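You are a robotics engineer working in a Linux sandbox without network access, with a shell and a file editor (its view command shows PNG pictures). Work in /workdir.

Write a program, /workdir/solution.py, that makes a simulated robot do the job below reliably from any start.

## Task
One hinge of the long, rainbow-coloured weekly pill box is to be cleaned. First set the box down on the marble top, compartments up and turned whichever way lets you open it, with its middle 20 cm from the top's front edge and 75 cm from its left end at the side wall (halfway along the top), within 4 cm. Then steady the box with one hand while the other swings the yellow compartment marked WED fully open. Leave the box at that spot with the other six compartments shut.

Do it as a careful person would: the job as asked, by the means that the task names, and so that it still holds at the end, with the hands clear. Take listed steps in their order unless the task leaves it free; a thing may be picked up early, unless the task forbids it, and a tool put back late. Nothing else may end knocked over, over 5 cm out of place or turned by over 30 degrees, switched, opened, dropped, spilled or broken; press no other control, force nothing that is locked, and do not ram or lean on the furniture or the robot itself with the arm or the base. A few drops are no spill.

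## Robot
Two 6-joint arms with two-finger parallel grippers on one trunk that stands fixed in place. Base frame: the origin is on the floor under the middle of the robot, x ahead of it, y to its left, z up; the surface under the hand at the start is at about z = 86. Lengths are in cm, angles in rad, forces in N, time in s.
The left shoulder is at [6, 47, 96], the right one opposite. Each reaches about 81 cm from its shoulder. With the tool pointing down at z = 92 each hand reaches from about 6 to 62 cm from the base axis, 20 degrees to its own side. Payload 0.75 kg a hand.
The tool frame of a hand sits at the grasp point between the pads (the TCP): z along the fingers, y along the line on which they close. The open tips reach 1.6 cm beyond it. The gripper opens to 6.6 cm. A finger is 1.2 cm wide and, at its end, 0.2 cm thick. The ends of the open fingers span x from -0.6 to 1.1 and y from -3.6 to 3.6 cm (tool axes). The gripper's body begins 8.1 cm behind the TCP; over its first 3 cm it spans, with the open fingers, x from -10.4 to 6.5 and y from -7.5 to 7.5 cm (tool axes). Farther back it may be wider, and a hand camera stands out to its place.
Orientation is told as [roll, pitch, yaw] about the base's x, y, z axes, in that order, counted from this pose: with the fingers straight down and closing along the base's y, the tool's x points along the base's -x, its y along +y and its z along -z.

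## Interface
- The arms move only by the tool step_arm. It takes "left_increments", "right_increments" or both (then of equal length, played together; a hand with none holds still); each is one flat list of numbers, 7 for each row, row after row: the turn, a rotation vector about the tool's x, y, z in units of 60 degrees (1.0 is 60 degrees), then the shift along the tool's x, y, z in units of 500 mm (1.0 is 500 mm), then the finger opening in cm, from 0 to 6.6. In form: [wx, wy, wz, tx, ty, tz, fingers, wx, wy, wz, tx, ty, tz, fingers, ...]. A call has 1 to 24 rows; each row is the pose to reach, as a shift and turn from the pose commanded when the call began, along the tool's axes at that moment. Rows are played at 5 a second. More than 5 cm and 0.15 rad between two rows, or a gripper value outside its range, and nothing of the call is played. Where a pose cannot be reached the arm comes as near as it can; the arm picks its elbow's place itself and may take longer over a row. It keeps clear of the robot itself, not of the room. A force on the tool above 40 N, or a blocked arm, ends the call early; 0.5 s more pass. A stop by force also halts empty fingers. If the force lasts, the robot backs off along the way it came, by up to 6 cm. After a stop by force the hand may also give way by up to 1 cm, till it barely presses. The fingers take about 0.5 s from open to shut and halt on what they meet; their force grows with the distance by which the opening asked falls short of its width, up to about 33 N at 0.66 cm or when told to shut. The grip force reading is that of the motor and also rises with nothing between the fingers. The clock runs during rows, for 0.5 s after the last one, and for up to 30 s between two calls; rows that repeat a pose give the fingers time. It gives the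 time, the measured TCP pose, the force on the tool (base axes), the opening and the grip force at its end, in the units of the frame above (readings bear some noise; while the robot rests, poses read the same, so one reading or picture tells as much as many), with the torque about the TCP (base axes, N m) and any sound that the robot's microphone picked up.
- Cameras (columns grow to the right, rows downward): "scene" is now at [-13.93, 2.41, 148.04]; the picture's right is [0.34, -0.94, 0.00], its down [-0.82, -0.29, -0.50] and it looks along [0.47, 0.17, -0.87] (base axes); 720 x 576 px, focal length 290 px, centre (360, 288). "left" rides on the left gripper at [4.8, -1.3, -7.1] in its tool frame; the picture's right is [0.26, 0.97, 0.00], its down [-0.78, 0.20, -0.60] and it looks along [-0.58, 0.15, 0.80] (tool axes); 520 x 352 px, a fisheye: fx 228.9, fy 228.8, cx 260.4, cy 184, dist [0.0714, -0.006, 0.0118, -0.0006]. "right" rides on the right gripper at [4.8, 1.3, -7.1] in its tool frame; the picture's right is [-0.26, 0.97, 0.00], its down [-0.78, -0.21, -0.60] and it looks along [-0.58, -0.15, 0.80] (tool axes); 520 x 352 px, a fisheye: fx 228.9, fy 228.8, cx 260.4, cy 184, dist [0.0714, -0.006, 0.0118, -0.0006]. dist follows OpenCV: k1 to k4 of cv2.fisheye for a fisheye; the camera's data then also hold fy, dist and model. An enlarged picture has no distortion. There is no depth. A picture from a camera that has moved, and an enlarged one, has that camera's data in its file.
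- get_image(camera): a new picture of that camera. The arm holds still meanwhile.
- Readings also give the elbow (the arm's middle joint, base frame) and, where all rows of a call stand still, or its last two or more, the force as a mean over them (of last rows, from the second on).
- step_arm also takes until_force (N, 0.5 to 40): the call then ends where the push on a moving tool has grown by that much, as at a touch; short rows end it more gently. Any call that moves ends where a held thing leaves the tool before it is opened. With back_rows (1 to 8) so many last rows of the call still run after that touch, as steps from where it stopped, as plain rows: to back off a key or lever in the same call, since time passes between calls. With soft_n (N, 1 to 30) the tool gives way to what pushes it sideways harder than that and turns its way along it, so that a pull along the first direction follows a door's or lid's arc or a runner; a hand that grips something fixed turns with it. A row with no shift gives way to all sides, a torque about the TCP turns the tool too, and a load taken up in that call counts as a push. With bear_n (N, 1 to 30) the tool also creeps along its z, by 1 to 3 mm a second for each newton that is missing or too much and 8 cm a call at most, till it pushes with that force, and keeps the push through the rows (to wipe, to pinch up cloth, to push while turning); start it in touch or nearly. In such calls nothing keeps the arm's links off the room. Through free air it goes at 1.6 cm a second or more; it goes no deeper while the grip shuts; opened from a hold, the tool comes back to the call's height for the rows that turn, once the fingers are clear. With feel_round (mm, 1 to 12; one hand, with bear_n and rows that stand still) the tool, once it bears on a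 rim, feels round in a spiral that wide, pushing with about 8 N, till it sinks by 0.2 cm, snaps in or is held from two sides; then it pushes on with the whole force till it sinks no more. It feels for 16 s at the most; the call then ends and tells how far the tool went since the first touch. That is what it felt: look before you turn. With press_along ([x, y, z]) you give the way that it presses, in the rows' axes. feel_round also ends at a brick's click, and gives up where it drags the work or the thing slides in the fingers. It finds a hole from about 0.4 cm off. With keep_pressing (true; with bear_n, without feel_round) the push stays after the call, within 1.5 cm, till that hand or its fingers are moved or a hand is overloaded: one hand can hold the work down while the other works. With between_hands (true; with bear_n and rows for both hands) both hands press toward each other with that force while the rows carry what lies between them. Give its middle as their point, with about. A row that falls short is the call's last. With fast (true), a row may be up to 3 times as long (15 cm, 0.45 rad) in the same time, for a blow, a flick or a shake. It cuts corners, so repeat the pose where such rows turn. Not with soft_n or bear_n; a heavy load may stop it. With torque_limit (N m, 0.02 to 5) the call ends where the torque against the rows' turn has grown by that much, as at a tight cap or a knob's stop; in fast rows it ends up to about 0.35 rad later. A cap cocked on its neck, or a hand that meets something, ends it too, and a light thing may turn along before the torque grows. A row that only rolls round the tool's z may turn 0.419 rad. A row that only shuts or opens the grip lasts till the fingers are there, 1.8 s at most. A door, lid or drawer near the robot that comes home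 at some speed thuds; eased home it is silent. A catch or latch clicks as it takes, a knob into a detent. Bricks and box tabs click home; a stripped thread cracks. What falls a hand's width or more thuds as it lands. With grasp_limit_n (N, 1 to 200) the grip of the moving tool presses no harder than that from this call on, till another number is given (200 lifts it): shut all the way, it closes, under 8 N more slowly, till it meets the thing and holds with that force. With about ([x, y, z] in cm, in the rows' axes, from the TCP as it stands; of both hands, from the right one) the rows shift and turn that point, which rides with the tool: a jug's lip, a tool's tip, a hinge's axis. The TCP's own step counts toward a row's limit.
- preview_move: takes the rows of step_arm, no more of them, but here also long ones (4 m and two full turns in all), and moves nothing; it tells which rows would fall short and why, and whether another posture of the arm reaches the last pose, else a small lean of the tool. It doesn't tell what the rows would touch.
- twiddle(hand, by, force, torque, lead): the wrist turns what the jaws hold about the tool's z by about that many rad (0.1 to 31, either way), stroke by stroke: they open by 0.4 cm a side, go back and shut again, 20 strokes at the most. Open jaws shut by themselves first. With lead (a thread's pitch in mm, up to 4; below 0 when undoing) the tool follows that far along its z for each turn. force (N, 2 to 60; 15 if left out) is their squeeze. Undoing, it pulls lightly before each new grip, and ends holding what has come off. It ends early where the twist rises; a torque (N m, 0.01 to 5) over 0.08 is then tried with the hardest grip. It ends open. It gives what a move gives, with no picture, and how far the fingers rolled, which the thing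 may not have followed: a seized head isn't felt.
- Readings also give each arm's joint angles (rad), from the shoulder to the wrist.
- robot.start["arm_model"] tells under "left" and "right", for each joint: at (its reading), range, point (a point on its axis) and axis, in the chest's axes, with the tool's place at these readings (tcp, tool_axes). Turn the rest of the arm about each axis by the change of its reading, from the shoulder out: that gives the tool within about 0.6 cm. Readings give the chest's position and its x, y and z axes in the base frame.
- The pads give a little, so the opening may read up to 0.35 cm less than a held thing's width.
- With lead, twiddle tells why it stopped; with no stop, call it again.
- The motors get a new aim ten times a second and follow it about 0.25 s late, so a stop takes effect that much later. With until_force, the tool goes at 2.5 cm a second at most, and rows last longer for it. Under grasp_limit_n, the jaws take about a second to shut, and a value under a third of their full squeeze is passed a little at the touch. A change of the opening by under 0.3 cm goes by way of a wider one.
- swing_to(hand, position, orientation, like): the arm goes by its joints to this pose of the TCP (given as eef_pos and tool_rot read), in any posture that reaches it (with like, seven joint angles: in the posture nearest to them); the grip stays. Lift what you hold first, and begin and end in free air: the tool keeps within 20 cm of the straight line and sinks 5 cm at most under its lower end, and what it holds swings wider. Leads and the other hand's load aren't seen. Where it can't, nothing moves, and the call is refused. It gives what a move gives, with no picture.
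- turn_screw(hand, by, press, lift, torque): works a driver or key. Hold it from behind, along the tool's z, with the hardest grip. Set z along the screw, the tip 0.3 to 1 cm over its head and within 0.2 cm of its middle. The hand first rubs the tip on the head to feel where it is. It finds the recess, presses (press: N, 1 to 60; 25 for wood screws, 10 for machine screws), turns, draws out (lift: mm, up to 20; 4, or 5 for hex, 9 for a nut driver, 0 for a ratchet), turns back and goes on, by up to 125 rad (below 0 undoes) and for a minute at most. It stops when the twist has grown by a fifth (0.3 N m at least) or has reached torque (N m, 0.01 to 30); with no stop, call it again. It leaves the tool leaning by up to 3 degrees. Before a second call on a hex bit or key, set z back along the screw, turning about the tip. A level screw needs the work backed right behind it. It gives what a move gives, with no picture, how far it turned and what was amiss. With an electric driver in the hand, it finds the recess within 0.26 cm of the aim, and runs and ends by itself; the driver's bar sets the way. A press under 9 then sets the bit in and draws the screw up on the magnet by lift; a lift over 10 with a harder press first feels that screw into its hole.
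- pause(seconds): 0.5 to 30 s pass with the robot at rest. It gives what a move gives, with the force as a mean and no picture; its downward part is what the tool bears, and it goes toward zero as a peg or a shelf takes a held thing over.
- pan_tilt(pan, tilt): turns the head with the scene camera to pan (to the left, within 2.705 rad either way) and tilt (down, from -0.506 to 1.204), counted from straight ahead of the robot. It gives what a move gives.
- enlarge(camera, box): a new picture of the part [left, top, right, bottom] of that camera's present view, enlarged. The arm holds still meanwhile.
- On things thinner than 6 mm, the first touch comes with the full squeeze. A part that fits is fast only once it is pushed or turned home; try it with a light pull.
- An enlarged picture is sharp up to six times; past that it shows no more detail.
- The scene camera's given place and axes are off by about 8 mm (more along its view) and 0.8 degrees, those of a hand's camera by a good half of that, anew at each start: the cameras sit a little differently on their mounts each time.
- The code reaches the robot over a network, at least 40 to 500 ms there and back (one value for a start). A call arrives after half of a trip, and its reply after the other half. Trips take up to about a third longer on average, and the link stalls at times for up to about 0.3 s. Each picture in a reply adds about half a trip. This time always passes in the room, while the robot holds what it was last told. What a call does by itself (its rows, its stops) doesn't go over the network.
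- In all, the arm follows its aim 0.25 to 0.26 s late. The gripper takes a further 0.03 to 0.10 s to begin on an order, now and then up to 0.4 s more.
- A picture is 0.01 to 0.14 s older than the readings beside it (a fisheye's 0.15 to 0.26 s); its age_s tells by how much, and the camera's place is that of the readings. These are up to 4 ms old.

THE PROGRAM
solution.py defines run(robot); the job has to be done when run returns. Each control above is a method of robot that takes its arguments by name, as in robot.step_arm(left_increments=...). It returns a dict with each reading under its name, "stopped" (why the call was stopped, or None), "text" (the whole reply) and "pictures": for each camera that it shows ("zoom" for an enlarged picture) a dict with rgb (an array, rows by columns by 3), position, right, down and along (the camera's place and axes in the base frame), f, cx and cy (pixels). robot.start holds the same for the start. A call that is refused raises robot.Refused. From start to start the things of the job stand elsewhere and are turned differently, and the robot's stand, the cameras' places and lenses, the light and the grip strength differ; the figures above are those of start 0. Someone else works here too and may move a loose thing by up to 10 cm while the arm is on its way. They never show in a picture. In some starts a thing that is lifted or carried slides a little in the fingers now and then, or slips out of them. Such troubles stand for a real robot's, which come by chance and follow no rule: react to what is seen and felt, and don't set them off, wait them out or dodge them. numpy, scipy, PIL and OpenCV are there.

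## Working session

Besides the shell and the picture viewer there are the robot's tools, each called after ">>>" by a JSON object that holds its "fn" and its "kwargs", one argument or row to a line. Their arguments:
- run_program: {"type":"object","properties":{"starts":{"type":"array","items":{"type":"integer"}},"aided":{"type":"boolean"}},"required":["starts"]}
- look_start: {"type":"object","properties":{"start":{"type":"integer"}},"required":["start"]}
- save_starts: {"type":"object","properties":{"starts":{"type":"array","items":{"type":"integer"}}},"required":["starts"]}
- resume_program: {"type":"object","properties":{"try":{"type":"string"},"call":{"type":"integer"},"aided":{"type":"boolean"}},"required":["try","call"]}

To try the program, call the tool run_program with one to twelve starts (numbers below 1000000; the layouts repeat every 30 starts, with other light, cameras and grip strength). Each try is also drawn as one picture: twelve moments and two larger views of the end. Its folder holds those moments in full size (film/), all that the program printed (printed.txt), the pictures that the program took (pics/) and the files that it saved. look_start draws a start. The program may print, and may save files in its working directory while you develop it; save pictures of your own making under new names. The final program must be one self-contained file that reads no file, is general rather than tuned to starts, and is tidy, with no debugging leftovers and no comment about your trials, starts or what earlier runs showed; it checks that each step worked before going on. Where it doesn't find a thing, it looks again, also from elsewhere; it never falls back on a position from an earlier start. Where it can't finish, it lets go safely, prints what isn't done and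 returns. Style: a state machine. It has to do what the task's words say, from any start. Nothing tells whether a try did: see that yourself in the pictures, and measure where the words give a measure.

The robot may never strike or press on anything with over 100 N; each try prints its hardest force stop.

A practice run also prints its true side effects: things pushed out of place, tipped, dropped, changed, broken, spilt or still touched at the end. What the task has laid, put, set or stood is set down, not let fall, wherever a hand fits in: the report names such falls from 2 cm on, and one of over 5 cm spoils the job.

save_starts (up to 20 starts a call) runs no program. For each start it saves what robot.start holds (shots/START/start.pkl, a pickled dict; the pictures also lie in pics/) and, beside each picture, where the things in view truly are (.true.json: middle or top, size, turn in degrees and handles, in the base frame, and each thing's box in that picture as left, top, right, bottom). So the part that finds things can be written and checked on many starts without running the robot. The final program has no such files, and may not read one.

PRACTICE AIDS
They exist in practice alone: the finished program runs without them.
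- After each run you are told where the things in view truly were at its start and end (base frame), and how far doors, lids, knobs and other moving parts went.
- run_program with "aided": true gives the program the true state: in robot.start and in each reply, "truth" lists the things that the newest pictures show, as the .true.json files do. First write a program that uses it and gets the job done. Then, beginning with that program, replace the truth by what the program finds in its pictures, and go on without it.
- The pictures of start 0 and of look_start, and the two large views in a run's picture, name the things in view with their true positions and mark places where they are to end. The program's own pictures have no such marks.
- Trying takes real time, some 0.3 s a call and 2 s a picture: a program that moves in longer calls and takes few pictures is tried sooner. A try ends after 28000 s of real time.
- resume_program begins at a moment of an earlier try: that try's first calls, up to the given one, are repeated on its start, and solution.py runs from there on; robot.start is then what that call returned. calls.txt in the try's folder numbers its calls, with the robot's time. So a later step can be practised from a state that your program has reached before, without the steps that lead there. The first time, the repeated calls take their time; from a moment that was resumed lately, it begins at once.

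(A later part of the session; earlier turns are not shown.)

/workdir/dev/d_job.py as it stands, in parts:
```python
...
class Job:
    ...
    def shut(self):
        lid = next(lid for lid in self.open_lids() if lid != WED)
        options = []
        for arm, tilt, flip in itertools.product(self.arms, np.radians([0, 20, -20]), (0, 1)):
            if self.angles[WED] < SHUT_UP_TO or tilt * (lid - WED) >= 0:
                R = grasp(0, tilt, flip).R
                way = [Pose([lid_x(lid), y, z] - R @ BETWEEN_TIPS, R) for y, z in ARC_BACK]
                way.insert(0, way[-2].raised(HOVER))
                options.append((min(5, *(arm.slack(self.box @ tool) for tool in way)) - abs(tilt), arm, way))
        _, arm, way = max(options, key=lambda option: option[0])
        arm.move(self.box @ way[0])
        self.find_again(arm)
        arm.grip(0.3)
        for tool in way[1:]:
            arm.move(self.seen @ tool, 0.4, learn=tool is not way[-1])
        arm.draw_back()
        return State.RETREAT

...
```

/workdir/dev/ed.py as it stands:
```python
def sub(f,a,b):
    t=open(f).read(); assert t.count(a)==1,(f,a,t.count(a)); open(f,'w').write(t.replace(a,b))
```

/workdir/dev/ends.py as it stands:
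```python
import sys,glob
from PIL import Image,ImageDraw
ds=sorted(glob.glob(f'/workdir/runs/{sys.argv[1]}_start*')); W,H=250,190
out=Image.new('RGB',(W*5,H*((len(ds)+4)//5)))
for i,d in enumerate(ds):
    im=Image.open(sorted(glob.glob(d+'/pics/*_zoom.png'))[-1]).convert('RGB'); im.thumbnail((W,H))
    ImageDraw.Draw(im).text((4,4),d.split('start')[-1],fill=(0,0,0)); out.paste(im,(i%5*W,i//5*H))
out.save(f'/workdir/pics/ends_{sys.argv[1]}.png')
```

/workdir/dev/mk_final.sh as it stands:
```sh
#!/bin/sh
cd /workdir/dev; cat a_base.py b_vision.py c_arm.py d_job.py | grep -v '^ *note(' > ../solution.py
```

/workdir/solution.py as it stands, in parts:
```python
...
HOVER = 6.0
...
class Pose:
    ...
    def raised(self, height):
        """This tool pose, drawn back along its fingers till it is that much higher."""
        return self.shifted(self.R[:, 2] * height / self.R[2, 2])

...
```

View /workdir/pics/t27.png

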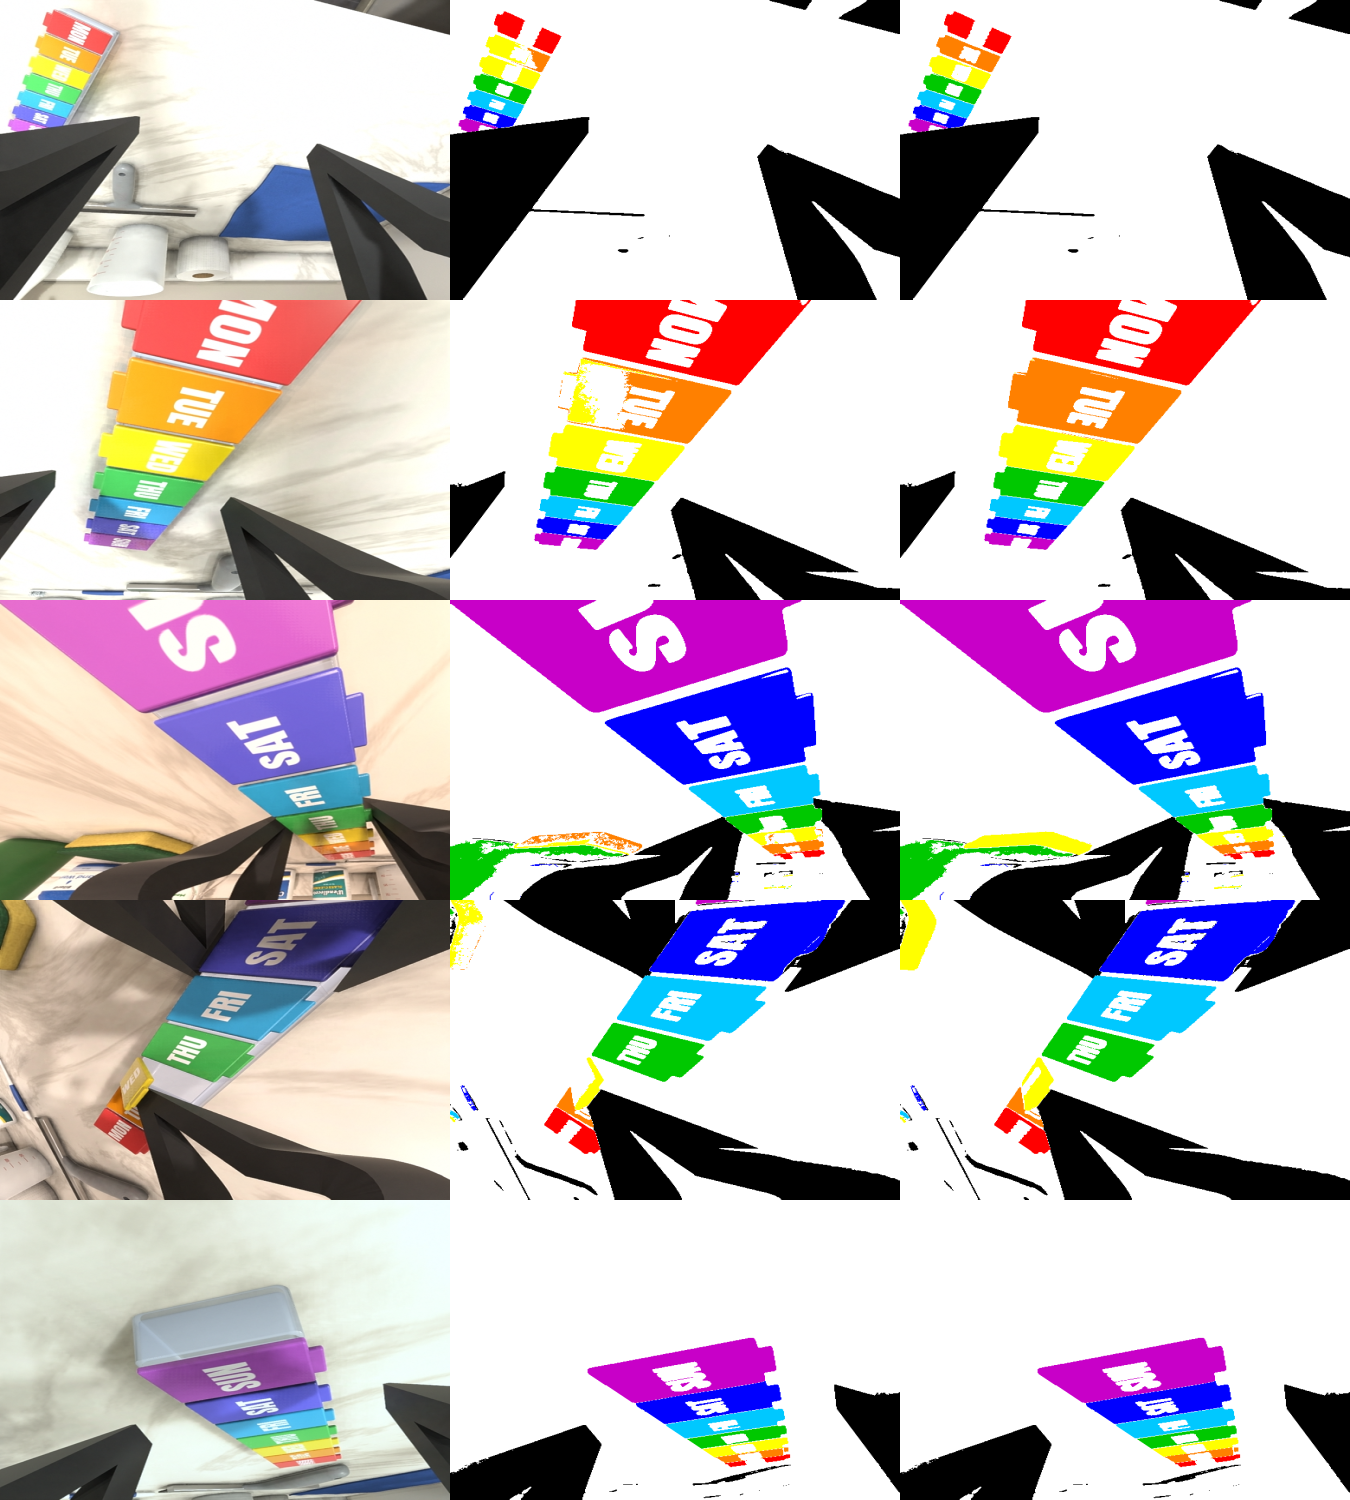

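```bash
cd /workdir/dev; cat > e26.py <<'EOF'
from ed import sub
sub('d_job.py','way.insert(0, way[-2].raised(HOVER))','way.insert(0, way[-3].raised(HOVER))')
EOF
python e26.py; sh mk_final.sh; cd ..; diff dev/final_v3.py solution.py; python -m pyflakes solution.py 2>/dev/null; python -c "import solution"; awk 'length>118' solution.py | wc -l; ls runs | sed 's/.*start//' | sort -n | uniq | tr '\n' ' '; ls dev
```

```text
40,42d39
< # Per lid, MON to SUN: range of hue in degrees and least saturation.
< COLOURS = ((345, 374, 0.5), (18, 40, 0.58), (42, 70, 0.45), (95, 150, 0.33),
<            (175, 215, 0.33), (225, 262, 0.33), (270, 325, 0.3))
155a153,166
> def lid_colours(vivid_hues):
>     """Per lid, MON to SUN: range of hue in degrees and least saturation.
> 
>     The light shifts orange and yellow together, so they are parted midway between the
>     two hues, 16 degrees apart, that the picture shows most of.
>     """
>     def amount(hue):
>         return np.maximum(1 - np.abs(vivid_hues - hue) / 6, 0.001).sum()
> 
>     parting = max(range(37, 49), key=lambda hue: amount(hue - 8) * amount(hue + 8))
>     return ((345, 374, 0.5), (18, parting - 1, 0.58), (parting + 1, 70, 0.42), (95, 150, 0.33),
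>             (175, 215, 0.33), (225, 262, 0.33), (270, 325, 0.3))
> 
> 
201c212
<             for lid, (low, high, least) in enumerate(COLOURS):
---
>             for lid, (low, high, least) in enumerate(lid_colours(hue[(sat > 0.5) & (sat * val > 0.2)])):
782c793,794
<         self.tries = collections.Counter()  # of each grasp since the box was last set down
---
>         self.visits = collections.Counter()  # of each state
>         self.tries = collections.Counter()   # of each grasp since the box was last set down
796c808
<         state, visits, troubles = State.RETREAT, collections.Counter(), 0
---
>         state, troubles = State.RETREAT, 0
798,799c810,811
<             visits[state] += 1
<             if visits[state] > self.MOST_VISITS.get(state, np.inf) or troubles > self.MOST_TROUBLES:
---
>             self.visits[state] += 1
>             if self.visits[state] > self.MOST_VISITS.get(state, np.inf) or troubles > self.MOST_TROUBLES:
858c870
<         if strays:
---
>         if strays and (self.visits[State.SHUT] < 3 or placed and is_open):
943a956
>                 way.insert(0, way[-3].raised(HOVER))
946c959
<         arm.move(self.box @ way[-3].raised(HOVER))
---
>         arm.move(self.box @ way[0])
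949c962
<         for tool in way:
---
>         for tool in way[1:]:
951c964
<         arm.move(arm.pose.raised(HOVER), 0.5)
---
>         arm.draw_back()
0
0 1 2 3 4 5 6 7 8 9 10 11 12 13 14 15 16 17 18 19 20 21 22 23 24 25 26 27 28 29 300 392 486 578 644 739 811 904 1102 1215 2010 2133 2225 2347 2469 2563 2656 2779 2846 2972 3013 3127 3243 3341 3437 3566 3650 3774 3858 3969 4020 4112 4206 4328 4424 4519 4621 4714 4810 4902 a_base.py
b_vision.py
c_arm.py
c_arm_old.py
d_job.py
e1.py
e2.py
e20.py
e21.py
e22.py
e23.py
e24.py
e25.py
e26.py
e3.py
e4.py
e5.py
e6.py
e7.py
e8.py
ed.py
ehead.py
ends.py
final_v1.py
final_v2.py
final_v3.py
h_short.py
h_swing.py
hue.py
lib0.py
mk.sh
mk_final.sh
mont.py
probe.py
rep.py
summ.py
t1.py
t10.py
t11.py
t12.py
t13.py
t14.py
t15.py
t16.py
t2.py
t20.py
t21.py
t22.py
t23.py
t24.py
t25.py
t26.py
t27.py
t28.py
t3.py
t4.py
t5.py
t6.py
t7.py
t8.py
t9.py
vis0.py
z_dev.py
```

>>> {"fn": "run_program", "kwargs": {
  "starts": [5105,5205,5326,5421,5512,5633,5725,5817,5938,6029]
}}

```text
start 5105: the program ran to its end; ended at 150 s after 73 calls; force stops 0; side effects: none; picture: runs/031_start5105/film.png
truly, at the start (base frame, cm): pill box middle [38.7, 7.7, 87.1], turned 104.0 degrees; marble top top [58.5, -5.0, 86.0], turned -90.0 degrees; flip middle [39.4, 5.2, 88.4], turned to -0.0 degrees (shut 0.0, open 125.0); flip middle [40.7, 0.2, 88.4], turned to -0.0 degrees (shut 0.0, open 125.0); flip middle [36.9, 15.3, 88.4], turned to -0.0 degrees (shut 0.0, open 125.0); flip middle [37.5, 12.8, 88.4], turned to -0.0 degrees (shut 0.0, open 125.0); flip middle [38.2, 10.2, 88.4], turned to -0.0 degrees (shut 0.0, open 125.0); flip middle [40.0, 2.7, 88.4], turned to -0.0 degrees (shut 0.0, open 125.0); flip middle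 [38.8, 7.7, 88.4], turned to -0.0 degrees (shut 0.0, open 125.0); sponge middle [57.0, -27.0, 87.6]; plastic cup middle [59.0, -40.0, 91.0], turned -90.0 degrees; squeegee middle [62.0, 15.0, 87.2], turned -90.0 degrees; bud vase middle [73.0, -25.0, 93.5], turned -90.0 degrees; toothbrush middle [74.5, -6.0, 86.8], turned -87.0 degrees
truly, at the end (base frame, cm): pill box middle [43.3, -3.7, 87.1], turned -169.0 degrees; marble top top [58.5, -5.0, 86.0], turned -90.0 degrees; flip middle [46.5, -6.5, 90.1], turned to 124.3 degrees (shut 0.0, open 125.0); flip middle [35.6, -5.2, 88.4], turned to -0.0 degrees (shut 0.0, open 125.0); flip middle [38.2, -4.7, 88.4], turned to -0.0 degrees (shut 0.0, open 125.0); flip middle [40.7, -4.1, 88.4], turned to -0.0 degrees (shut 0.0, open 125.0); flip middle [43.3, -3.6, 88.4], turned to -0.0 degrees (shut 0.0, open 125.0); sponge middle [57.0, -27.0, 87.6]; flip middle [48.4, -2.6, 88.4], turned to -0.0 degrees (shut 0.0, open 125.0); plastic cup middle [59.0, -40.0, 91.0], turned -90.0 degrees; flip middle [50.9, -2.1, 88.4], turned to -0.0 degrees (shut 0.0, open 125.0); squeegee middle [62.0, 15.0, 87.2], turned -90.0 degrees
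truly, parts that move: flip turns from 0 (shut) to 125 (open) degrees: -0 at the start, -0 to -0 on the way, -0 at the end; flip turns from 0 (shut) to 125 (open) degrees: -0 at the start, -0 to -0 on the way, -0 at the end; flip turns from 0 (shut) to 125 (open) degrees: -0 at the start, -0 to -0 on the way, -0 at the end; flip turns from 0 (shut) to 125 (open) degrees: -0 at the start, -0 to -0 on the way, -0 at the end; flip turns from 0 (shut) to 125 (open) degrees: -0 at the start, -0 to -0 on the way, -0 at the end; flip turns from 0 (shut) to 125 (open) degrees: -0 at the start, -0 to -0 on the way, -0 at the end; flip turns from 0 (shut) to 125 (open) degrees: -0 at the start, -0 to -0 on the way, -0 at the end; top left drawer slides from 0 (shut) to 420 (open) mm: -0 at the start, -0 to -0 on the way, -0 at the end
The box lies on its spot with WED fully open and the other lids shut.

start 5205: the program ran to its end; ended at 177 s after 92 calls; force stops 0; side effects: none; picture: runs/031_start5205/film.png
truly, at the start (base frame, cm): pill box middle [37.9, 0.5, 87.1], turned 9.0 degrees; marble top top [58.5, -10.0, 86.0], turned -90.0 degrees; flip middle [35.3, 0.0, 88.4], turned to -0.0 degrees (shut 0.0, open 125.0); flip middle [30.2, -0.8, 88.4], turned to -0.0 degrees (shut 0.0, open 125.0); flip middle [32.8, -0.4, 88.4], turned to -0.0 degrees (shut 0.0, open 125.0); flip middle [37.9, 0.4, 88.4], turned to -0.0 degrees (shut 0.0, open 125.0); flip middle [40.5, 0.8, 88.4], turned to -0.0 degrees (shut 0.0, open 125.0); flip middle [43.1, 1.2, 88.4], turned to -0.0 degrees (shut 0.0, open 125.0); flip middle [45.6, 1.6, 88.4], turned to -0.0 degrees (shut 0.0, open 125.0); sponge middle [57.0, -32.0, 87.6]; squeegee middle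 [62.0, 10.0, 87.2], turned -90.0 degrees; plastic cup middle [59.0, -45.0, 91.0], turned -90.0 degrees
truly, at the end (base frame, cm): pill box middle [42.8, -9.8, 87.1], turned -166.0 degrees; marble top top [58.5, -10.0, 86.0], turned -90.0 degrees; flip middle [46.1, -12.5, 90.1], turned to 125.0 degrees (shut 0.0, open 125.0); flip middle [35.2, -11.7, 88.4], turned to -0.0 degrees (shut 0.0, open 125.0); flip middle [37.7, -11.0, 88.4], turned to -0.0 degrees (shut 0.0, open 125.0); flip middle [40.2, -10.4, 88.4], turned to -0.0 degrees (shut 0.0, open 125.0); flip middle [42.7, -9.7, 88.4], turned to -0.0 degrees (shut 0.0, open 125.0); flip middle [47.8, -8.4, 88.4], turned to -0.0 degrees (shut 0.0, open 125.0); flip middle [50.3, -7.8, 88.4], turned to -0.0 degrees (shut 0.0, open 125.0); sponge middle [57.0, -32.0, 87.6]; plastic cup middle [59.0, -45.0, 91.0], turned -90.0 degrees; top left drawer middle [47.6, 42.5, 69.3], slid to -0.0 (shut 0.0, open 42.0)
truly, parts that move: flip turns from 0 (shut) to 125 (open) degrees: -0 at the start, -0 to -0 on the way, -0 at the end; flip turns from 0 (shut) to 125 (open) degrees: -0 at the start, -0 to -0 on the way, -0 at the end; flip turns from 0 (shut) to 125 (open) degrees: -0 at the start, -0 to -0 on the way, -0 at the end; flip turns from 0 (shut) to 125 (open) degrees: -0 at the start, -0 to -0 on the way, -0 at the end; flip turns from 0 (shut) to 125 (open) degrees: -0 at the start, -0 to -0 on the way, -0 at the end; flip turns from 0 (shut) to 125 (open) degrees: -0 at the start, -0 to -0 on the way, -0 at the end; flip turns from 0 (shut) to 125 (open) degrees: -0 at the start, -0 to -0 on the way, -0 at the end; top left drawer slides from 0 (shut) to 420 (open) mm: -0 at the start, -0 to -0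 on the way, -0 at the end
The box lies on its spot with WED fully open and the other lids shut.

start 5326: the program ran to its end; ended at 127 s after 74 calls; force stops 0; side effects: none; picture: runs/031_start5326/film.png
truly, at the start (base frame, cm): pill box middle [37.7, 8.8, 87.1], turned -124.0 degrees; marble top top [58.5, -10.0, 86.0], turned -90.0 degrees; flip middle [39.1, 11.0, 88.4], turned to -0.0 degrees (shut 0.0, open 125.0); flip middle [33.3, 2.4, 88.4], turned to -0.0 degrees (shut 0.0, open 125.0); flip middle [34.7, 4.5, 88.4], turned to -0.0 degrees (shut 0.0, open 125.0); flip middle [36.2, 6.7, 88.4], turned to -0.0 degrees (shut 0.0, open 125.0); flip middle [40.5, 13.2, 88.4], turned to -0.0 degrees (shut 0.0, open 125.0); flip middle [37.6, 8.8, 88.4], turned to -0.0 degrees (shut 0.0, open 125.0); flip middle [42.0, 15.3, 88.4], turned to -0.0 degrees (shut 0.0, open 125.0); squeegee middle [62.0, 10.0, 87.2], turned -90.0 degrees; sponge middle [57.0, -32.0, 87.6]
truly, at the end (base frame, cm): pill box middle [42.3, -8.6, 87.1], turned -166.0 degrees; marble top top [58.5, -10.0, 86.0], turned -90.0 degrees; flip middle [45.6, -11.3, 90.1], turned to 125.0 degrees (shut 0.0, open 125.0); flip middle [34.7, -10.4, 88.4], turned to -0.0 degrees (shut 0.0, open 125.0); flip middle [37.2, -9.8, 88.4], turned to -0.0 degrees (shut 0.0, open 125.0); flip middle [39.7, -9.1, 88.4], turned to -0.0 degrees (shut 0.0, open 125.0); flip middle [42.3, -8.5, 88.4], turned to -0.0 degrees (shut 0.0, open 125.0); flip middle [47.3, -7.2, 88.4], turned to -0.0 degrees (shut 0.0, open 125.0); flip middle [49.8, -6.6, 88.4], turned to -0.0 degrees (shut 0.0, open 125.0); sponge middle [57.0, -32.0, 87.6]; plastic cup middle [59.0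, -45.0, 91.0], turned -90.0 degrees; top left drawer middle [47.6, 42.5, 69.3], slid to -0.0 (shut 0.0, open 42.0)
truly, parts that move: flip turns from 0 (shut) to 125 (open) degrees: -0 at the start, -0 to -0 on the way, -0 at the end; flip turns from 0 (shut) to 125 (open) degrees: -0 at the start, -0 to -0 on the way, -0 at the end; flip turns from 0 (shut) to 125 (open) degrees: -0 at the start, -0 to -0 on the way, -0 at the end; flip turns from 0 (shut) to 125 (open) degrees: -0 at the start, -0 to -0 on the way, -0 at the end; flip turns from 0 (shut) to 125 (open) degrees: -0 at the start, -0 to -0 on the way, -0 at the end; flip turns from 0 (shut) to 125 (open) degrees: -0 at the start, -0 to -0 on the way, -0 at the end; flip turns from 0 (shut) to 125 (open) degrees: -0 at the start, -0 to -0 on the way, -0 at the end; top left drawer slides from 0 (shut) to 420 (open) mm: -0 at the start, -0 to -0 on the way, -0 at the end
The box lies on its spot with WED fully open and the other lids shut.

start 5421: the program ran to its end; ended at 191 s after 91 calls; force stops 0; side effects: none; picture: runs/031_start5421/film.png
truly, at the start (base frame, cm): pill box middle [39.4, 8.2, 87.1], turned 161.0 degrees; marble top top [58.5, -10.0, 86.0], turned -90.0 degrees; flip middle [41.9, 7.4, 88.4], turned to -0.0 degrees (shut 0.0, open 125.0); flip middle [32.1, 10.8, 88.4], turned to -0.0 degrees (shut 0.0, open 125.0); flip middle [39.4, 8.3, 88.4], turned to -0.0 degrees (shut 0.0, open 125.0); flip middle [34.5, 10.0, 88.4], turned to -0.0 degrees (shut 0.0, open 125.0); flip middle [37.0, 9.1, 88.4], turned to -0.0 degrees (shut 0.0, open 125.0); flip middle [44.4, 6.6, 88.4], turned to -0.0 degrees (shut 0.0, open 125.0); flip middle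 [46.8, 5.8, 88.4], turned to -0.0 degrees (shut 0.0, open 125.0); sponge middle [57.0, -32.0, 87.6]; squeegee middle [62.0, 10.0, 87.2], turned -90.0 degrees; toothbrush middle [74.5, -11.0, 86.8], turned -87.0 degrees; microfibre cloth middle [66.1, 45.9, 86.3]
truly, at the end (base frame, cm): pill box middle [43.0, -10.3, 87.1], turned -162.0 degrees; marble top top [58.5, -10.0, 86.0], turned -90.0 degrees; flip middle [46.5, -12.7, 90.1], turned to 125.0 degrees (shut 0.0, open 125.0); flip middle [35.5, -12.5, 88.4], turned to -0.0 degrees (shut 0.0, open 125.0); flip middle [38.0, -11.8, 88.4], turned to -0.0 degrees (shut 0.0, open 125.0); flip middle [40.5, -11.0, 88.4], turned to -0.0 degrees (shut 0.0, open 125.0); flip middle [43.0, -10.2, 88.4], turned to -0.0 degrees (shut 0.0, open 125.0); flip middle [47.9, -8.6, 88.4], turned to -0.0 degrees (shut 0.0, open 125.0); flip middle [50.4, -7.8, 88.4], turned to -0.0 degrees (shut 0.0, open 125.0); sponge middle [57.0, -32.0, 87.6]; plastic cup middle [59.0, -45.0, 91.0], turned -90.0 degrees
truly, parts that move: flip turns from 0 (shut) to 125 (open) degrees: -0 at the start, -0 to -0 on the way, -0 at the end; flip turns from 0 (shut) to 125 (open) degrees: -0 at the start, -0 to -0 on the way, -0 at the end; flip turns from 0 (shut) to 125 (open) degrees: -0 at the start, -0 to -0 on the way, -0 at the end; flip turns from 0 (shut) to 125 (open) degrees: -0 at the start, -0 to -0 on the way, -0 at the end; flip turns from 0 (shut) to 125 (open) degrees: -0 at the start, -0 to -0 on the way, -0 at the end; flip turns from 0 (shut) to 125 (open) degrees: -0 at the start, -0 to -0 on the way, -0 at the end; flip turns from 0 (shut) to 125 (open) degrees: -0 at the start, -0 to -0 on the way, -0 at the end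; top left drawer slides from 0 (shut) to 420 (open) mm: -0 at the start, -0 to -0 on the way, -0 at the end
The box lies on its spot with WED fully open and the other lids shut.

start 5512: the program ran to its end; ended at 163 s after 96 calls; force stops 0; side effects: none; picture: runs/031_start5512/film.png
truly, at the start (base frame, cm): pill box middle [40.1, 10.4, 87.1], turned -67.0 degrees; marble top top [58.5, 0.0, 86.0], turned -90.0 degrees; flip middle [39.0, 12.8, 88.4], turned to -0.0 degrees (shut 0.0, open 125.0); flip middle [43.1, 3.2, 88.4], turned to -0.0 degrees (shut 0.0, open 125.0); flip middle [42.1, 5.6, 88.4], turned to -0.0 degrees (shut 0.0, open 125.0); flip middle [41.0, 8.0, 88.4], turned to -0.0 degrees (shut 0.0, open 125.0); flip middle [40.0, 10.4, 88.4], turned to -0.0 degrees (shut 0.0, open 125.0); flip middle [36.9, 17.5, 88.4], turned to -0.0 degrees (shut 0.0, open 125.0); flip middle [38.0, 15.1, 88.4], turned to -0.0 degrees (shut 0.0, open 125.0); sponge middle [57.0, -22.0, 87.6]; plastic cup middle [59.0, -35.0, 91.0], turned -90.0 degrees
truly, at the end (base frame, cm): pill box middle [42.5, 0.7, 87.1], turned -170.0 degrees; marble top top [58.5, 0.0, 86.0], turned -90.0 degrees; flip middle [45.6, -2.2, 90.1], turned to 125.0 degrees (shut 0.0, open 125.0); flip middle [34.8, -0.5, 88.4], turned to -0.0 degrees (shut 0.0, open 125.0); flip middle [37.3, -0.1, 88.4], turned to -0.0 degrees (shut 0.0, open 125.0); flip middle [39.9, 0.4, 88.4], turned to -0.0 degrees (shut 0.0, open 125.0); flip middle [42.5, 0.8, 88.4], turned to -0.0 degrees (shut 0.0, open 125.0); sponge middle [57.0, -22.0, 87.6]; plastic cup middle [59.0, -35.0, 91.0], turned -90.0 degrees; flip middle [47.6, 1.7, 88.4], turned to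 -0.0 degrees (shut 0.0, open 125.0); flip middle [50.1, 2.2, 88.4], turned to -0.0 degrees (shut 0.0, open 125.0); squeegee middle [62.0, 20.0, 87.2], turned -90.0 degrees
truly, parts that move: flip turns from 0 (shut) to 125 (open) degrees: -0 at the start, -0 to -0 on the way, -0 at the end; flip turns from 0 (shut) to 125 (open) degrees: -0 at the start, -0 to -0 on the way, -0 at the end; flip turns from 0 (shut) to 125 (open) degrees: -0 at the start, -0 to -0 on the way, -0 at the end; flip turns from 0 (shut) to 125 (open) degrees: -0 at the start, -0 to -0 on the way, -0 at the end; flip turns from 0 (shut) to 125 (open) degrees: -0 at the start, -0 to -0 on the way, -0 at the end; flip turns from 0 (shut) to 125 (open) degrees: -0 at the start, -0 to -0 on the way, -0 at the end; flip turns from 0 (shut) to 125 (open) degrees: -0 at the start, -0 to -0 on the way, -0 at the end; left cupboard door turns from 0 (shut) to 105 (open) degrees: 0 at the start, 0 to 0 on the way, 0 at the end
The box lies on its spot with WED fully open and the other lids shut.

start 5633: the program ran to its end; ended at 173 s after 96 calls; force stops 0; side effects: none; picture: runs/031_start5633/film.png
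truly, at the start (base frame, cm): pill box middle [39.0, 9.0, 87.1], turned 169.0 degrees; marble top top [58.5, -10.0, 86.0], turned -90.0 degrees; flip middle [41.6, 8.6, 88.4], turned to -0.0 degrees (shut 0.0, open 125.0); flip middle [31.4, 10.6, 88.4], turned to -0.0 degrees (shut 0.0, open 125.0); flip middle [33.9, 10.1, 88.4], turned to -0.0 degrees (shut 0.0, open 125.0); flip middle [36.5, 9.6, 88.4], turned to -0.0 degrees (shut 0.0, open 125.0); flip middle [39.0, 9.1, 88.4], turned to -0.0 degrees (shut 0.0, open 125.0); flip middle [44.1, 8.1, 88.4], turned to -0.0 degrees (shut 0.0, open 125.0); flip middle [46.7, 7.6, 88.4], turned to -0.0 degrees (shut 0.0, open 125.0); sponge middle [57.0, -32.0, 87.6]; squeegee middle [62.0, 10.0, 87.2], turned -90.0 degrees; toothbrush middle [74.5, -11.0, 86.8], turned -87.0 degrees
truly, at the end (base frame, cm): pill box middle [43.2, -9.8, 87.1], turned -168.0 degrees; marble top top [58.5, -10.0, 86.0], turned -90.0 degrees; flip middle [46.4, -12.6, 90.1], turned to 125.0 degrees (shut 0.0, open 125.0); flip middle [35.5, -11.3, 88.4], turned to -0.0 degrees (shut 0.0, open 125.0); flip middle [38.0, -10.8, 88.4], turned to -0.0 degrees (shut 0.0, open 125.0); flip middle [40.6, -10.3, 88.4], turned to -0.0 degrees (shut 0.0, open 125.0); flip middle [43.1, -9.7, 88.4], turned to -0.0 degrees (shut 0.0, open 125.0); flip middle [48.2, -8.6, 88.4], turned to -0.0 degrees (shut 0.0, open 125.0); flip middle [50.8, -8.1, 88.4], turned to -0.0 degrees (shut 0.0, open 125.0); sponge middle [57.0, -32.0, 87.6]; plastic cup middle [59.0, -45.0, 91.0], turned -90.0 degrees; top left drawer middle [47.6, 42.5, 69.3], slid to -0.0 (shut 0.0, open 42.0)
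truly, parts that move: flip turns from 0 (shut) to 125 (open) degrees: -0 at the start, -0 to -0 on the way, -0 at the end; flip turns from 0 (shut) to 125 (open) degrees: -0 at the start, -0 to -0 on the way, -0 at the end; flip turns from 0 (shut) to 125 (open) degrees: -0 at the start, -0 to -0 on the way, -0 at the end; flip turns from 0 (shut) to 125 (open) degrees: -0 at the start, -0 to -0 on the way, -0 at the end; flip turns from 0 (shut) to 125 (open) degrees: -0 at the start, -0 to -0 on the way, -0 at the end; flip turns from 0 (shut) to 125 (open) degrees: -0 at the start, -0 to -0 on the way, -0 at the end; flip turns from 0 (shut) to 125 (open) degrees: -0 at the start, -0 to -0 on the way, -0 at the end; top left drawer slides from 0 (shut) to 420 (open) mm: -0 at the start, -0 to -0 on the way, -0 at the end
The box lies on its spot with WED fully open and the other lids shut.

start 5725: the program ran to its end; ended at 125 s after 72 calls; force stops 0; side effects: none; picture: runs/031_start5725/film.png
truly, at the start (base frame, cm): pill box middle [38.8, 8.0, 87.1], turned -99.0 degrees; marble top top [58.5, -10.0, 86.0], turned -90.0 degrees; flip middle [39.1, 10.6, 88.4], turned to -0.0 degrees (shut 0.0, open 125.0); flip middle [37.4, 0.3, 88.4], turned to -0.0 degrees (shut 0.0, open 125.0); flip middle [37.9, 2.9, 88.4], turned to -0.0 degrees (shut 0.0, open 125.0); flip middle [38.3, 5.5, 88.4], turned to -0.0 degrees (shut 0.0, open 125.0); flip middle [40.0, 15.7, 88.4], turned to -0.0 degrees (shut 0.0, open 125.0); flip middle [38.7, 8.0, 88.4], turned to -0.0 degrees (shut 0.0, open 125.0); flip middle [39.6, 13.1, 88.4], turned to -0.0 degrees (shut 0.0, open 125.0); squeegee middle [62.0, 10.0, 87.2], turned -90.0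 degrees; sponge middle [57.0, -32.0, 87.6]
truly, at the end (base frame, cm): pill box middle [42.5, -9.6, 87.1], turned -160.0 degrees; marble top top [58.5, -10.0, 86.0], turned -90.0 degrees; flip middle [46.1, -11.9, 90.1], turned to 125.0 degrees (shut 0.0, open 125.0); flip middle [35.2, -12.2, 88.4], turned to -0.0 degrees (shut 0.0, open 125.0); flip middle [37.6, -11.3, 88.4], turned to -0.0 degrees (shut 0.0, open 125.0); flip middle [40.0, -10.4, 88.4], turned to -0.0 degrees (shut 0.0, open 125.0); flip middle [42.5, -9.5, 88.4], turned to -0.0 degrees (shut 0.0, open 125.0); flip middle [47.4, -7.7, 88.4], turned to -0.0 degrees (shut 0.0, open 125.0); flip middle [49.8, -6.8, 88.4], turned to -0.0 degrees (shut 0.0, open 125.0); sponge middle [57.0, -32.0, 87.6]; plastic cup middle [59.0, -45.0, 91.0], turned -90.0 degrees; top left drawer middle [47.6, 42.5, 69.3], slid to -0.0 (shut 0.0, open 42.0)
truly, parts that move: flip turns from 0 (shut) to 125 (open) degrees: -0 at the start, -0 to -0 on the way, -0 at the end; flip turns from 0 (shut) to 125 (open) degrees: -0 at the start, -0 to -0 on the way, -0 at the end; flip turns from 0 (shut) to 125 (open) degrees: -0 at the start, -0 to -0 on the way, -0 at the end; flip turns from 0 (shut) to 125 (open) degrees: -0 at the start, -0 to -0 on the way, -0 at the end; flip turns from 0 (shut) to 125 (open) degrees: -0 at the start, -0 to -0 on the way, -0 at the end; flip turns from 0 (shut) to 125 (open) degrees: -0 at the start, -0 to -0 on the way, -0 at the end; flip turns from 0 (shut) to 125 (open) degrees: -0 at the start, -0 to -0 on the way, -0 at the end; top left drawer slides from 0 (shut) to 420 (open) mm: -0 at the start, -0 to -0 on the way, -0 at the end
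The box lies on its spot with WED fully open and the other lids shut.

start 5817: the program ran to its end; ended at 156 s after 78 calls; force stops 0; side effects: none; picture: runs/031_start5817/film.png
truly, at the start (base frame, cm): pill box middle [39.0, 9.3, 87.1], turned -160.0 degrees; marble top top [58.5, -10.0, 86.0], turned -90.0 degrees; flip middle [41.4, 10.3, 88.4], turned to -0.0 degrees (shut 0.0, open 125.0); flip middle [39.0, 9.4, 88.4], turned to -0.0 degrees (shut 0.0, open 125.0); flip middle [43.8, 11.2, 88.4], turned to -0.0 degrees (shut 0.0, open 125.0); flip middle [36.5, 8.5, 88.4], turned to -0.0 degrees (shut 0.0, open 125.0); flip middle [46.3, 12.1, 88.4], turned to -0.0 degrees (shut 0.0, open 125.0); flip middle [34.1, 7.6, 88.4], turned to -0.0 degrees (shut 0.0, open 125.0); flip middle [31.6, 6.7, 88.4], turned to -0.0 degrees (shut 0.0, open 125.0); squeegee middle [62.0, 10.0, 87.2], turned -90.0 degrees; top left drawer middle [47.6, 42.5, 69.3], slid to -0.0 (shut 0.0, open 42.0); microfibre cloth middle [66.1, 45.9, 86.3]; sponge middle [57.0, -32.0, 87.6]
truly, at the end (base frame, cm): pill box middle [42.1, -10.3, 87.1], turned -160.0 degrees; marble top top [58.5, -10.0, 86.0], turned -90.0 degrees; flip middle [45.7, -12.6, 90.1], turned to 124.9 degrees (shut 0.0, open 125.0); flip middle [34.7, -12.8, 88.4], turned to -0.0 degrees (shut 0.0, open 125.0); flip middle [37.1, -11.9, 88.4], turned to -0.0 degrees (shut 0.0, open 125.0); flip middle [39.6, -11.1, 88.4], turned to -0.0 degrees (shut 0.0, open 125.0); flip middle [42.0, -10.2, 88.4], turned to -0.0 degrees (shut 0.0, open 125.0); flip middle [46.9, -8.4, 88.4], turned to -0.0 degrees (shut 0.0, open 125.0); flip middle [49.4, -7.6, 88.4], turned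 to -0.0 degrees (shut 0.0, open 125.0); sponge middle [57.0, -32.0, 87.6]; plastic cup middle [59.0, -45.0, 91.0], turned -90.0 degrees
truly, parts that move: flip turns from 0 (shut) to 125 (open) degrees: -0 at the start, -0 to -0 on the way, -0 at the end; flip turns from 0 (shut) to 125 (open) degrees: -0 at the start, -0 to -0 on the way, -0 at the end; flip turns from 0 (shut) to 125 (open) degrees: -0 at the start, -0 to -0 on the way, -0 at the end; flip turns from 0 (shut) to 125 (open) degrees: -0 at the start, -0 to -0 on the way, -0 at the end; flip turns from 0 (shut) to 125 (open) degrees: -0 at the start, -0 to -0 on the way, -0 at the end; flip turns from 0 (shut) to 125 (open) degrees: -0 at the start, -0 to -0 on the way, -0 at the end; flip turns from 0 (shut) to 125 (open) degrees: -0 at the start, -0 to -0 on the way, -0 at the end; top left drawer slides from 0 (shut) to 420 (open) mm: -0 at the start, -0 to -0 on the way, -0 at the end
The box lies on its spot with WED fully open and the other lids shut.

start 5938: the program ran to its end; ended at 188 s after 98 calls; force stops 0; side effects: none; picture: runs/031_start5938/film.png
truly, at the start (base frame, cm): pill box middle [38.0, 4.1, 87.1], turned -21.0 degrees; marble top top [58.5, -10.0, 86.0], turned -90.0 degrees; flip middle [35.5, 4.9, 88.4], turned to -0.0 degrees (shut 0.0, open 125.0); flip middle [30.7, 6.7, 88.4], turned to -0.0 degrees (shut 0.0, open 125.0); flip middle [33.1, 5.8, 88.4], turned to -0.0 degrees (shut 0.0, open 125.0); flip middle [38.0, 4.0, 88.4], turned to -0.0 degrees (shut 0.0, open 125.0); flip middle [40.4, 3.1, 88.4], turned to -0.0 degrees (shut 0.0, open 125.0); flip middle [42.8, 2.2, 88.4], turned to -0.0 degrees (shut 0.0, open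 125.0); flip middle [45.3, 1.3, 88.4], turned to -0.0 degrees (shut 0.0, open 125.0); squeegee middle [62.0, 10.0, 87.2], turned -90.0 degrees; sponge middle [57.0, -32.0, 87.6]
truly, at the end (base frame, cm): pill box middle [42.6, -9.1, 87.1], turned -161.0 degrees; marble top top [58.5, -10.0, 86.0], turned -90.0 degrees; flip middle [46.2, -11.4, 90.1], turned to 125.0 degrees (shut 0.0, open 125.0); flip middle [35.2, -11.5, 88.4], turned to -0.0 degrees (shut 0.0, open 125.0); flip middle [37.7, -10.7, 88.4], turned to -0.0 degrees (shut 0.0, open 125.0); flip middle [40.2, -9.8, 88.4], turned to -0.0 degrees (shut 0.0, open 125.0); flip middle [42.6, -9.0, 88.4], turned to -0.0 degrees (shut 0.0, open 125.0); flip middle [47.5, -7.3, 88.4], turned to -0.0 degrees (shut 0.0, open 125.0); sponge middle [57.0, -32.0, 87.6]; flip middle [50.0, -6.4, 88.4], turned to -0.0 degrees (shut 0.0, open 125.0); plastic cup middle [59.0, -45.0, 91.0], turned -90.0 degrees; top left drawer middle [47.6, 42.5, 69.3], slid to -0.0 (shut 0.0, open 42.0)
truly, parts that move: flip turns from 0 (shut) to 125 (open) degrees: -0 at the start, -0 to -0 on the way, -0 at the end; flip turns from 0 (shut) to 125 (open) degrees: -0 at the start, -0 to -0 on the way, -0 at the end; flip turns from 0 (shut) to 125 (open) degrees: -0 at the start, -0 to -0 on the way, -0 at the end; flip turns from 0 (shut) to 125 (open) degrees: -0 at the start, -0 to -0 on the way, -0 at the end; flip turns from 0 (shut) to 125 (open) degrees: -0 at the start, -0 to -0 on the way, -0 at the end; flip turns from 0 (shut) to 125 (open) degrees: -0 at the start, -0 to -0 on the way, -0 at the end; flip turns from 0 (shut) to 125 (open) degrees: -0 at the start, -0 to -0 on the way, -0 at the end; top left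 drawer slides from 0 (shut) to 420 (open) mm: -0 at the start, -0 to -0 on the way, -0 at the end
The box lies on its spot with WED fully open and the other lids shut.

start 6029: the program ran to its end; ended at 171 s after 93 calls; force stops 0; side effects: none; picture: runs/031_start6029/film.png
truly, at the start (base frame, cm): pill box middle [40.3, 0.0, 87.1], turned 56.0 degrees; marble top top [58.5, -10.0, 86.0], turned -90.0 degrees; flip middle [38.9, -2.2, 88.4], turned to -0.0 degrees (shut 0.0, open 125.0); flip middle [44.8, 6.4, 88.4], turned to -0.0 degrees (shut 0.0, open 125.0); flip middle [43.3, 4.2, 88.4], turned to -0.0 degrees (shut 0.0, open 125.0); flip middle [41.8, 2.1, 88.4], turned to -0.0 degrees (shut 0.0, open 125.0); flip middle [40.4, -0.1, 88.4], turned to -0.0 degrees (shut 0.0, open 125.0); flip middle [36.0, -6.5, 88.4], turned to -0.0 degrees (shut 0.0, open 125.0); flip middle [37.5, -4.4, 88.4], turned to -0.0 degrees (shut 0.0, open 125.0); sponge middle [57.0, -32.0, 87.6]; plastic cup middle [59.0, -45.0, 91.0], turned -90.0 degrees; squeegee middle [62.0, 10.0, 87.2], turned -90.0 degrees; bud vase middle [73.0, -30.0, 93.5], turned -90.0 degrees; toothbrush middle [74.5, -11.0, 86.8], turned -87.0 degrees; bathroom spray trigger middle [83.7, -15.6, 108.5], turned to -0.0 degrees (shut 0.0, open 20.0)
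truly, at the end (base frame, cm): pill box middle [42.0, -9.9, 87.1], turned -161.0 degrees; marble top top [58.5, -10.0, 86.0], turned -90.0 degrees; flip middle [45.5, -12.3, 90.1], turned to 124.9 degrees (shut 0.0, open 125.0); flip middle [34.6, -12.3, 88.4], turned to -0.0 degrees (shut 0.0, open 125.0); flip middle [37.0, -11.5, 88.4], turned to -0.0 degrees (shut 0.0, open 125.0); flip middle [39.5, -10.6, 88.4], turned to -0.0 degrees (shut 0.0, open 125.0); flip middle [41.9, -9.8, 88.4], turned to -0.0 degrees (shut 0.0, open 125.0); flip middle [46.9, -8.1, 88.4], turned to -0.0 degrees (shut 0.0, open 125.0); flip middle [49.3, -7.3, 88.4], turned to -0.0 degrees (shut 0.0, open 125.0); sponge middle [57.0, -32.0, 87.6]; plastic cup middle [59.0, -45.0, 91.0], turned -90.0 degrees; top left drawer middle [47.6, 42.5, 69.3], slid to -0.0 (shut 0.0, open 42.0)
truly, parts that move: flip turns from 0 (shut) to 125 (open) degrees: -0 at the start, -0 to -0 on the way, -0 at the end; flip turns from 0 (shut) to 125 (open) degrees: -0 at the start, -0 to -0 on the way, -0 at the end; flip turns from 0 (shut) to 125 (open) degrees: -0 at the start, -0 to -0 on the way, -0 at the end; flip turns from 0 (shut) to 125 (open) degrees: -0 at the start, -0 to -0 on the way, -0 at the end; flip turns from 0 (shut) to 125 (open) degrees: -0 at the start, -0 to -0 on the way, -0 at the end; flip turns from 0 (shut) to 125 (open) degrees: -0 at the start, -0 to -0 on the way, -0 at the end; flip turns from 0 (shut) to 125 (open) degrees: -0 at the start, -0 to -0 on the way, -0 at the end; bathroom spray trigger turns from 0 (shut) to 20 (open) degrees: -0 at the start, -0 to -0 on the way, -0 at the end
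The box lies on its spot with WED fully open and the other lids shut.
```

```bash
cd /workdir; cp solution.py dev/final_v4.py; mkdir -p dev_bak_v4; cp dev/a_base.py dev/b_vision.py dev/c_arm.py dev/d_job.py dev_bak_v4/; python dev/ends.py 031; cat runs/031_start*/printed.txt | sort | uniq -c
```

```text
     10 The box lies on its spot with WED fully open and the other lids shut.
```

View /workdir/pics/ends_031.png

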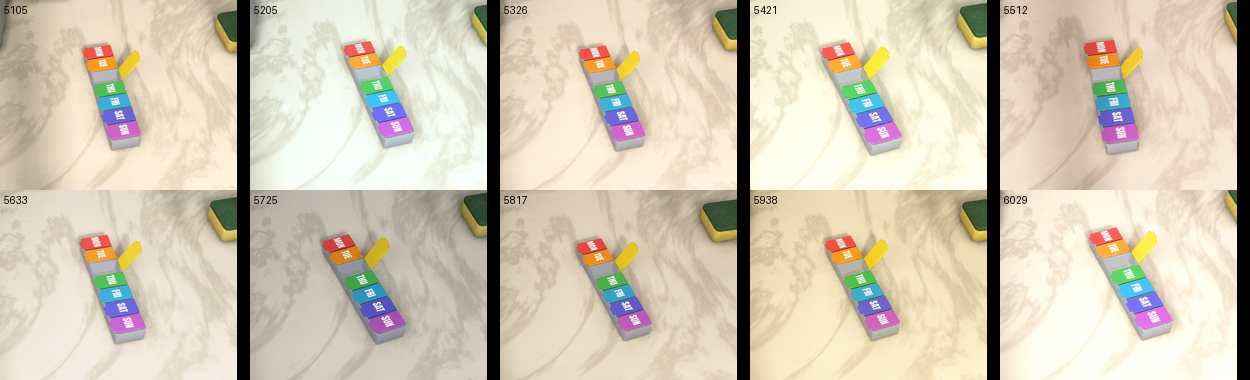

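>>> {"fn": "run_program", "kwargs": {
  "starts": [4424]
}}

```text
start 4424: the program ran to its end; ended at 161 s after 79 calls; force stops 0; side effects: none; picture: runs/032_start4424/film.png
truly, at the start (base frame, cm): pill box middle [43.9, 3.4, 87.1], turned -118.0 degrees; marble top top [63.5, -10.0, 86.0], turned -90.0 degrees; flip middle [45.0, 5.8, 88.4], turned to -0.0 degrees (shut 0.0, open 125.0); flip middle [40.2, -3.5, 88.4], turned to -0.0 degrees (shut 0.0, open 125.0); flip middle [41.4, -1.2, 88.4], turned to -0.0 degrees (shut 0.0, open 125.0); flip middle [43.8, 3.4, 88.4], turned to -0.0 degrees (shut 0.0, open 125.0); flip middle [42.6, 1.1, 88.4], turned to -0.0 degrees (shut 0.0, open 125.0); flip middle [46.2, 8.1, 88.4], turned to -0.0 degrees (shut 0.0, open 125.0); flip middle [47.4, 10.4, 88.4], turned to -0.0 degrees (shut 0.0, open 125.0)
truly, at the end (base frame, cm): pill box middle [46.8, -9.4, 87.1], turned -130.0 degrees; marble top top [63.5, -10.0, 86.0], turned -90.0 degrees; flip middle [51.1, -9.6, 90.1], turned to 124.8 degrees (shut 0.0, open 125.0); flip middle [41.7, -15.3, 88.4], turned to -0.0 degrees (shut 0.0, open 125.0); flip middle [43.4, -13.3, 88.4], turned to -0.0 degrees (shut 0.0, open 125.0); flip middle [45.0, -11.3, 88.4], turned to -0.0 degrees (shut 0.0, open 125.0); flip middle [46.7, -9.3, 88.4], turned to -0.0 degrees (shut 0.0, open 125.0); flip middle [50.1, -5.4, 88.4], turned to -0.0 degrees (shut 0.0, open 125.0); flip middle [51.8, -3.4, 88.4], turned to -0.0 degrees (shut 0.0, open 125.0); sponge middle [62.0, -32.0, 87.6]; plastic cup middle [64.0, -45.0, 91.0], turned -90.0 degrees
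truly, parts that move: flip turns from 0 (shut) to 125 (open) degrees: -0 at the start, -0 to -0 on the way, -0 at the end; flip turns from 0 (shut) to 125 (open) degrees: -0 at the start, -0 to -0 on the way, -0 at the end; flip turns from 0 (shut) to 125 (open) degrees: -0 at the start, -0 to -0 on the way, -0 at the end; flip turns from 0 (shut) to 125 (open) degrees: -0 at the start, -0 to -0 on the way, -0 at the end; flip turns from 0 (shut) to 125 (open) degrees: -0 at the start, -0 to -0 on the way, -0 at the end; flip turns from 0 (shut) to 125 (open) degrees: -0 at the start, -0 to -0 on the way, -0 at the end; flip turns from 0 (shut) to 125 (open) degrees: -0 at the start, -0 to -0 on the way, -0 at the end; left cupboard door turns from 0 (shut) to 105 (open) degrees: 0 at the start, 0 to 0 on the way, 0 at the end
The box lies on its spot with WED fully open and the other lids shut.
```

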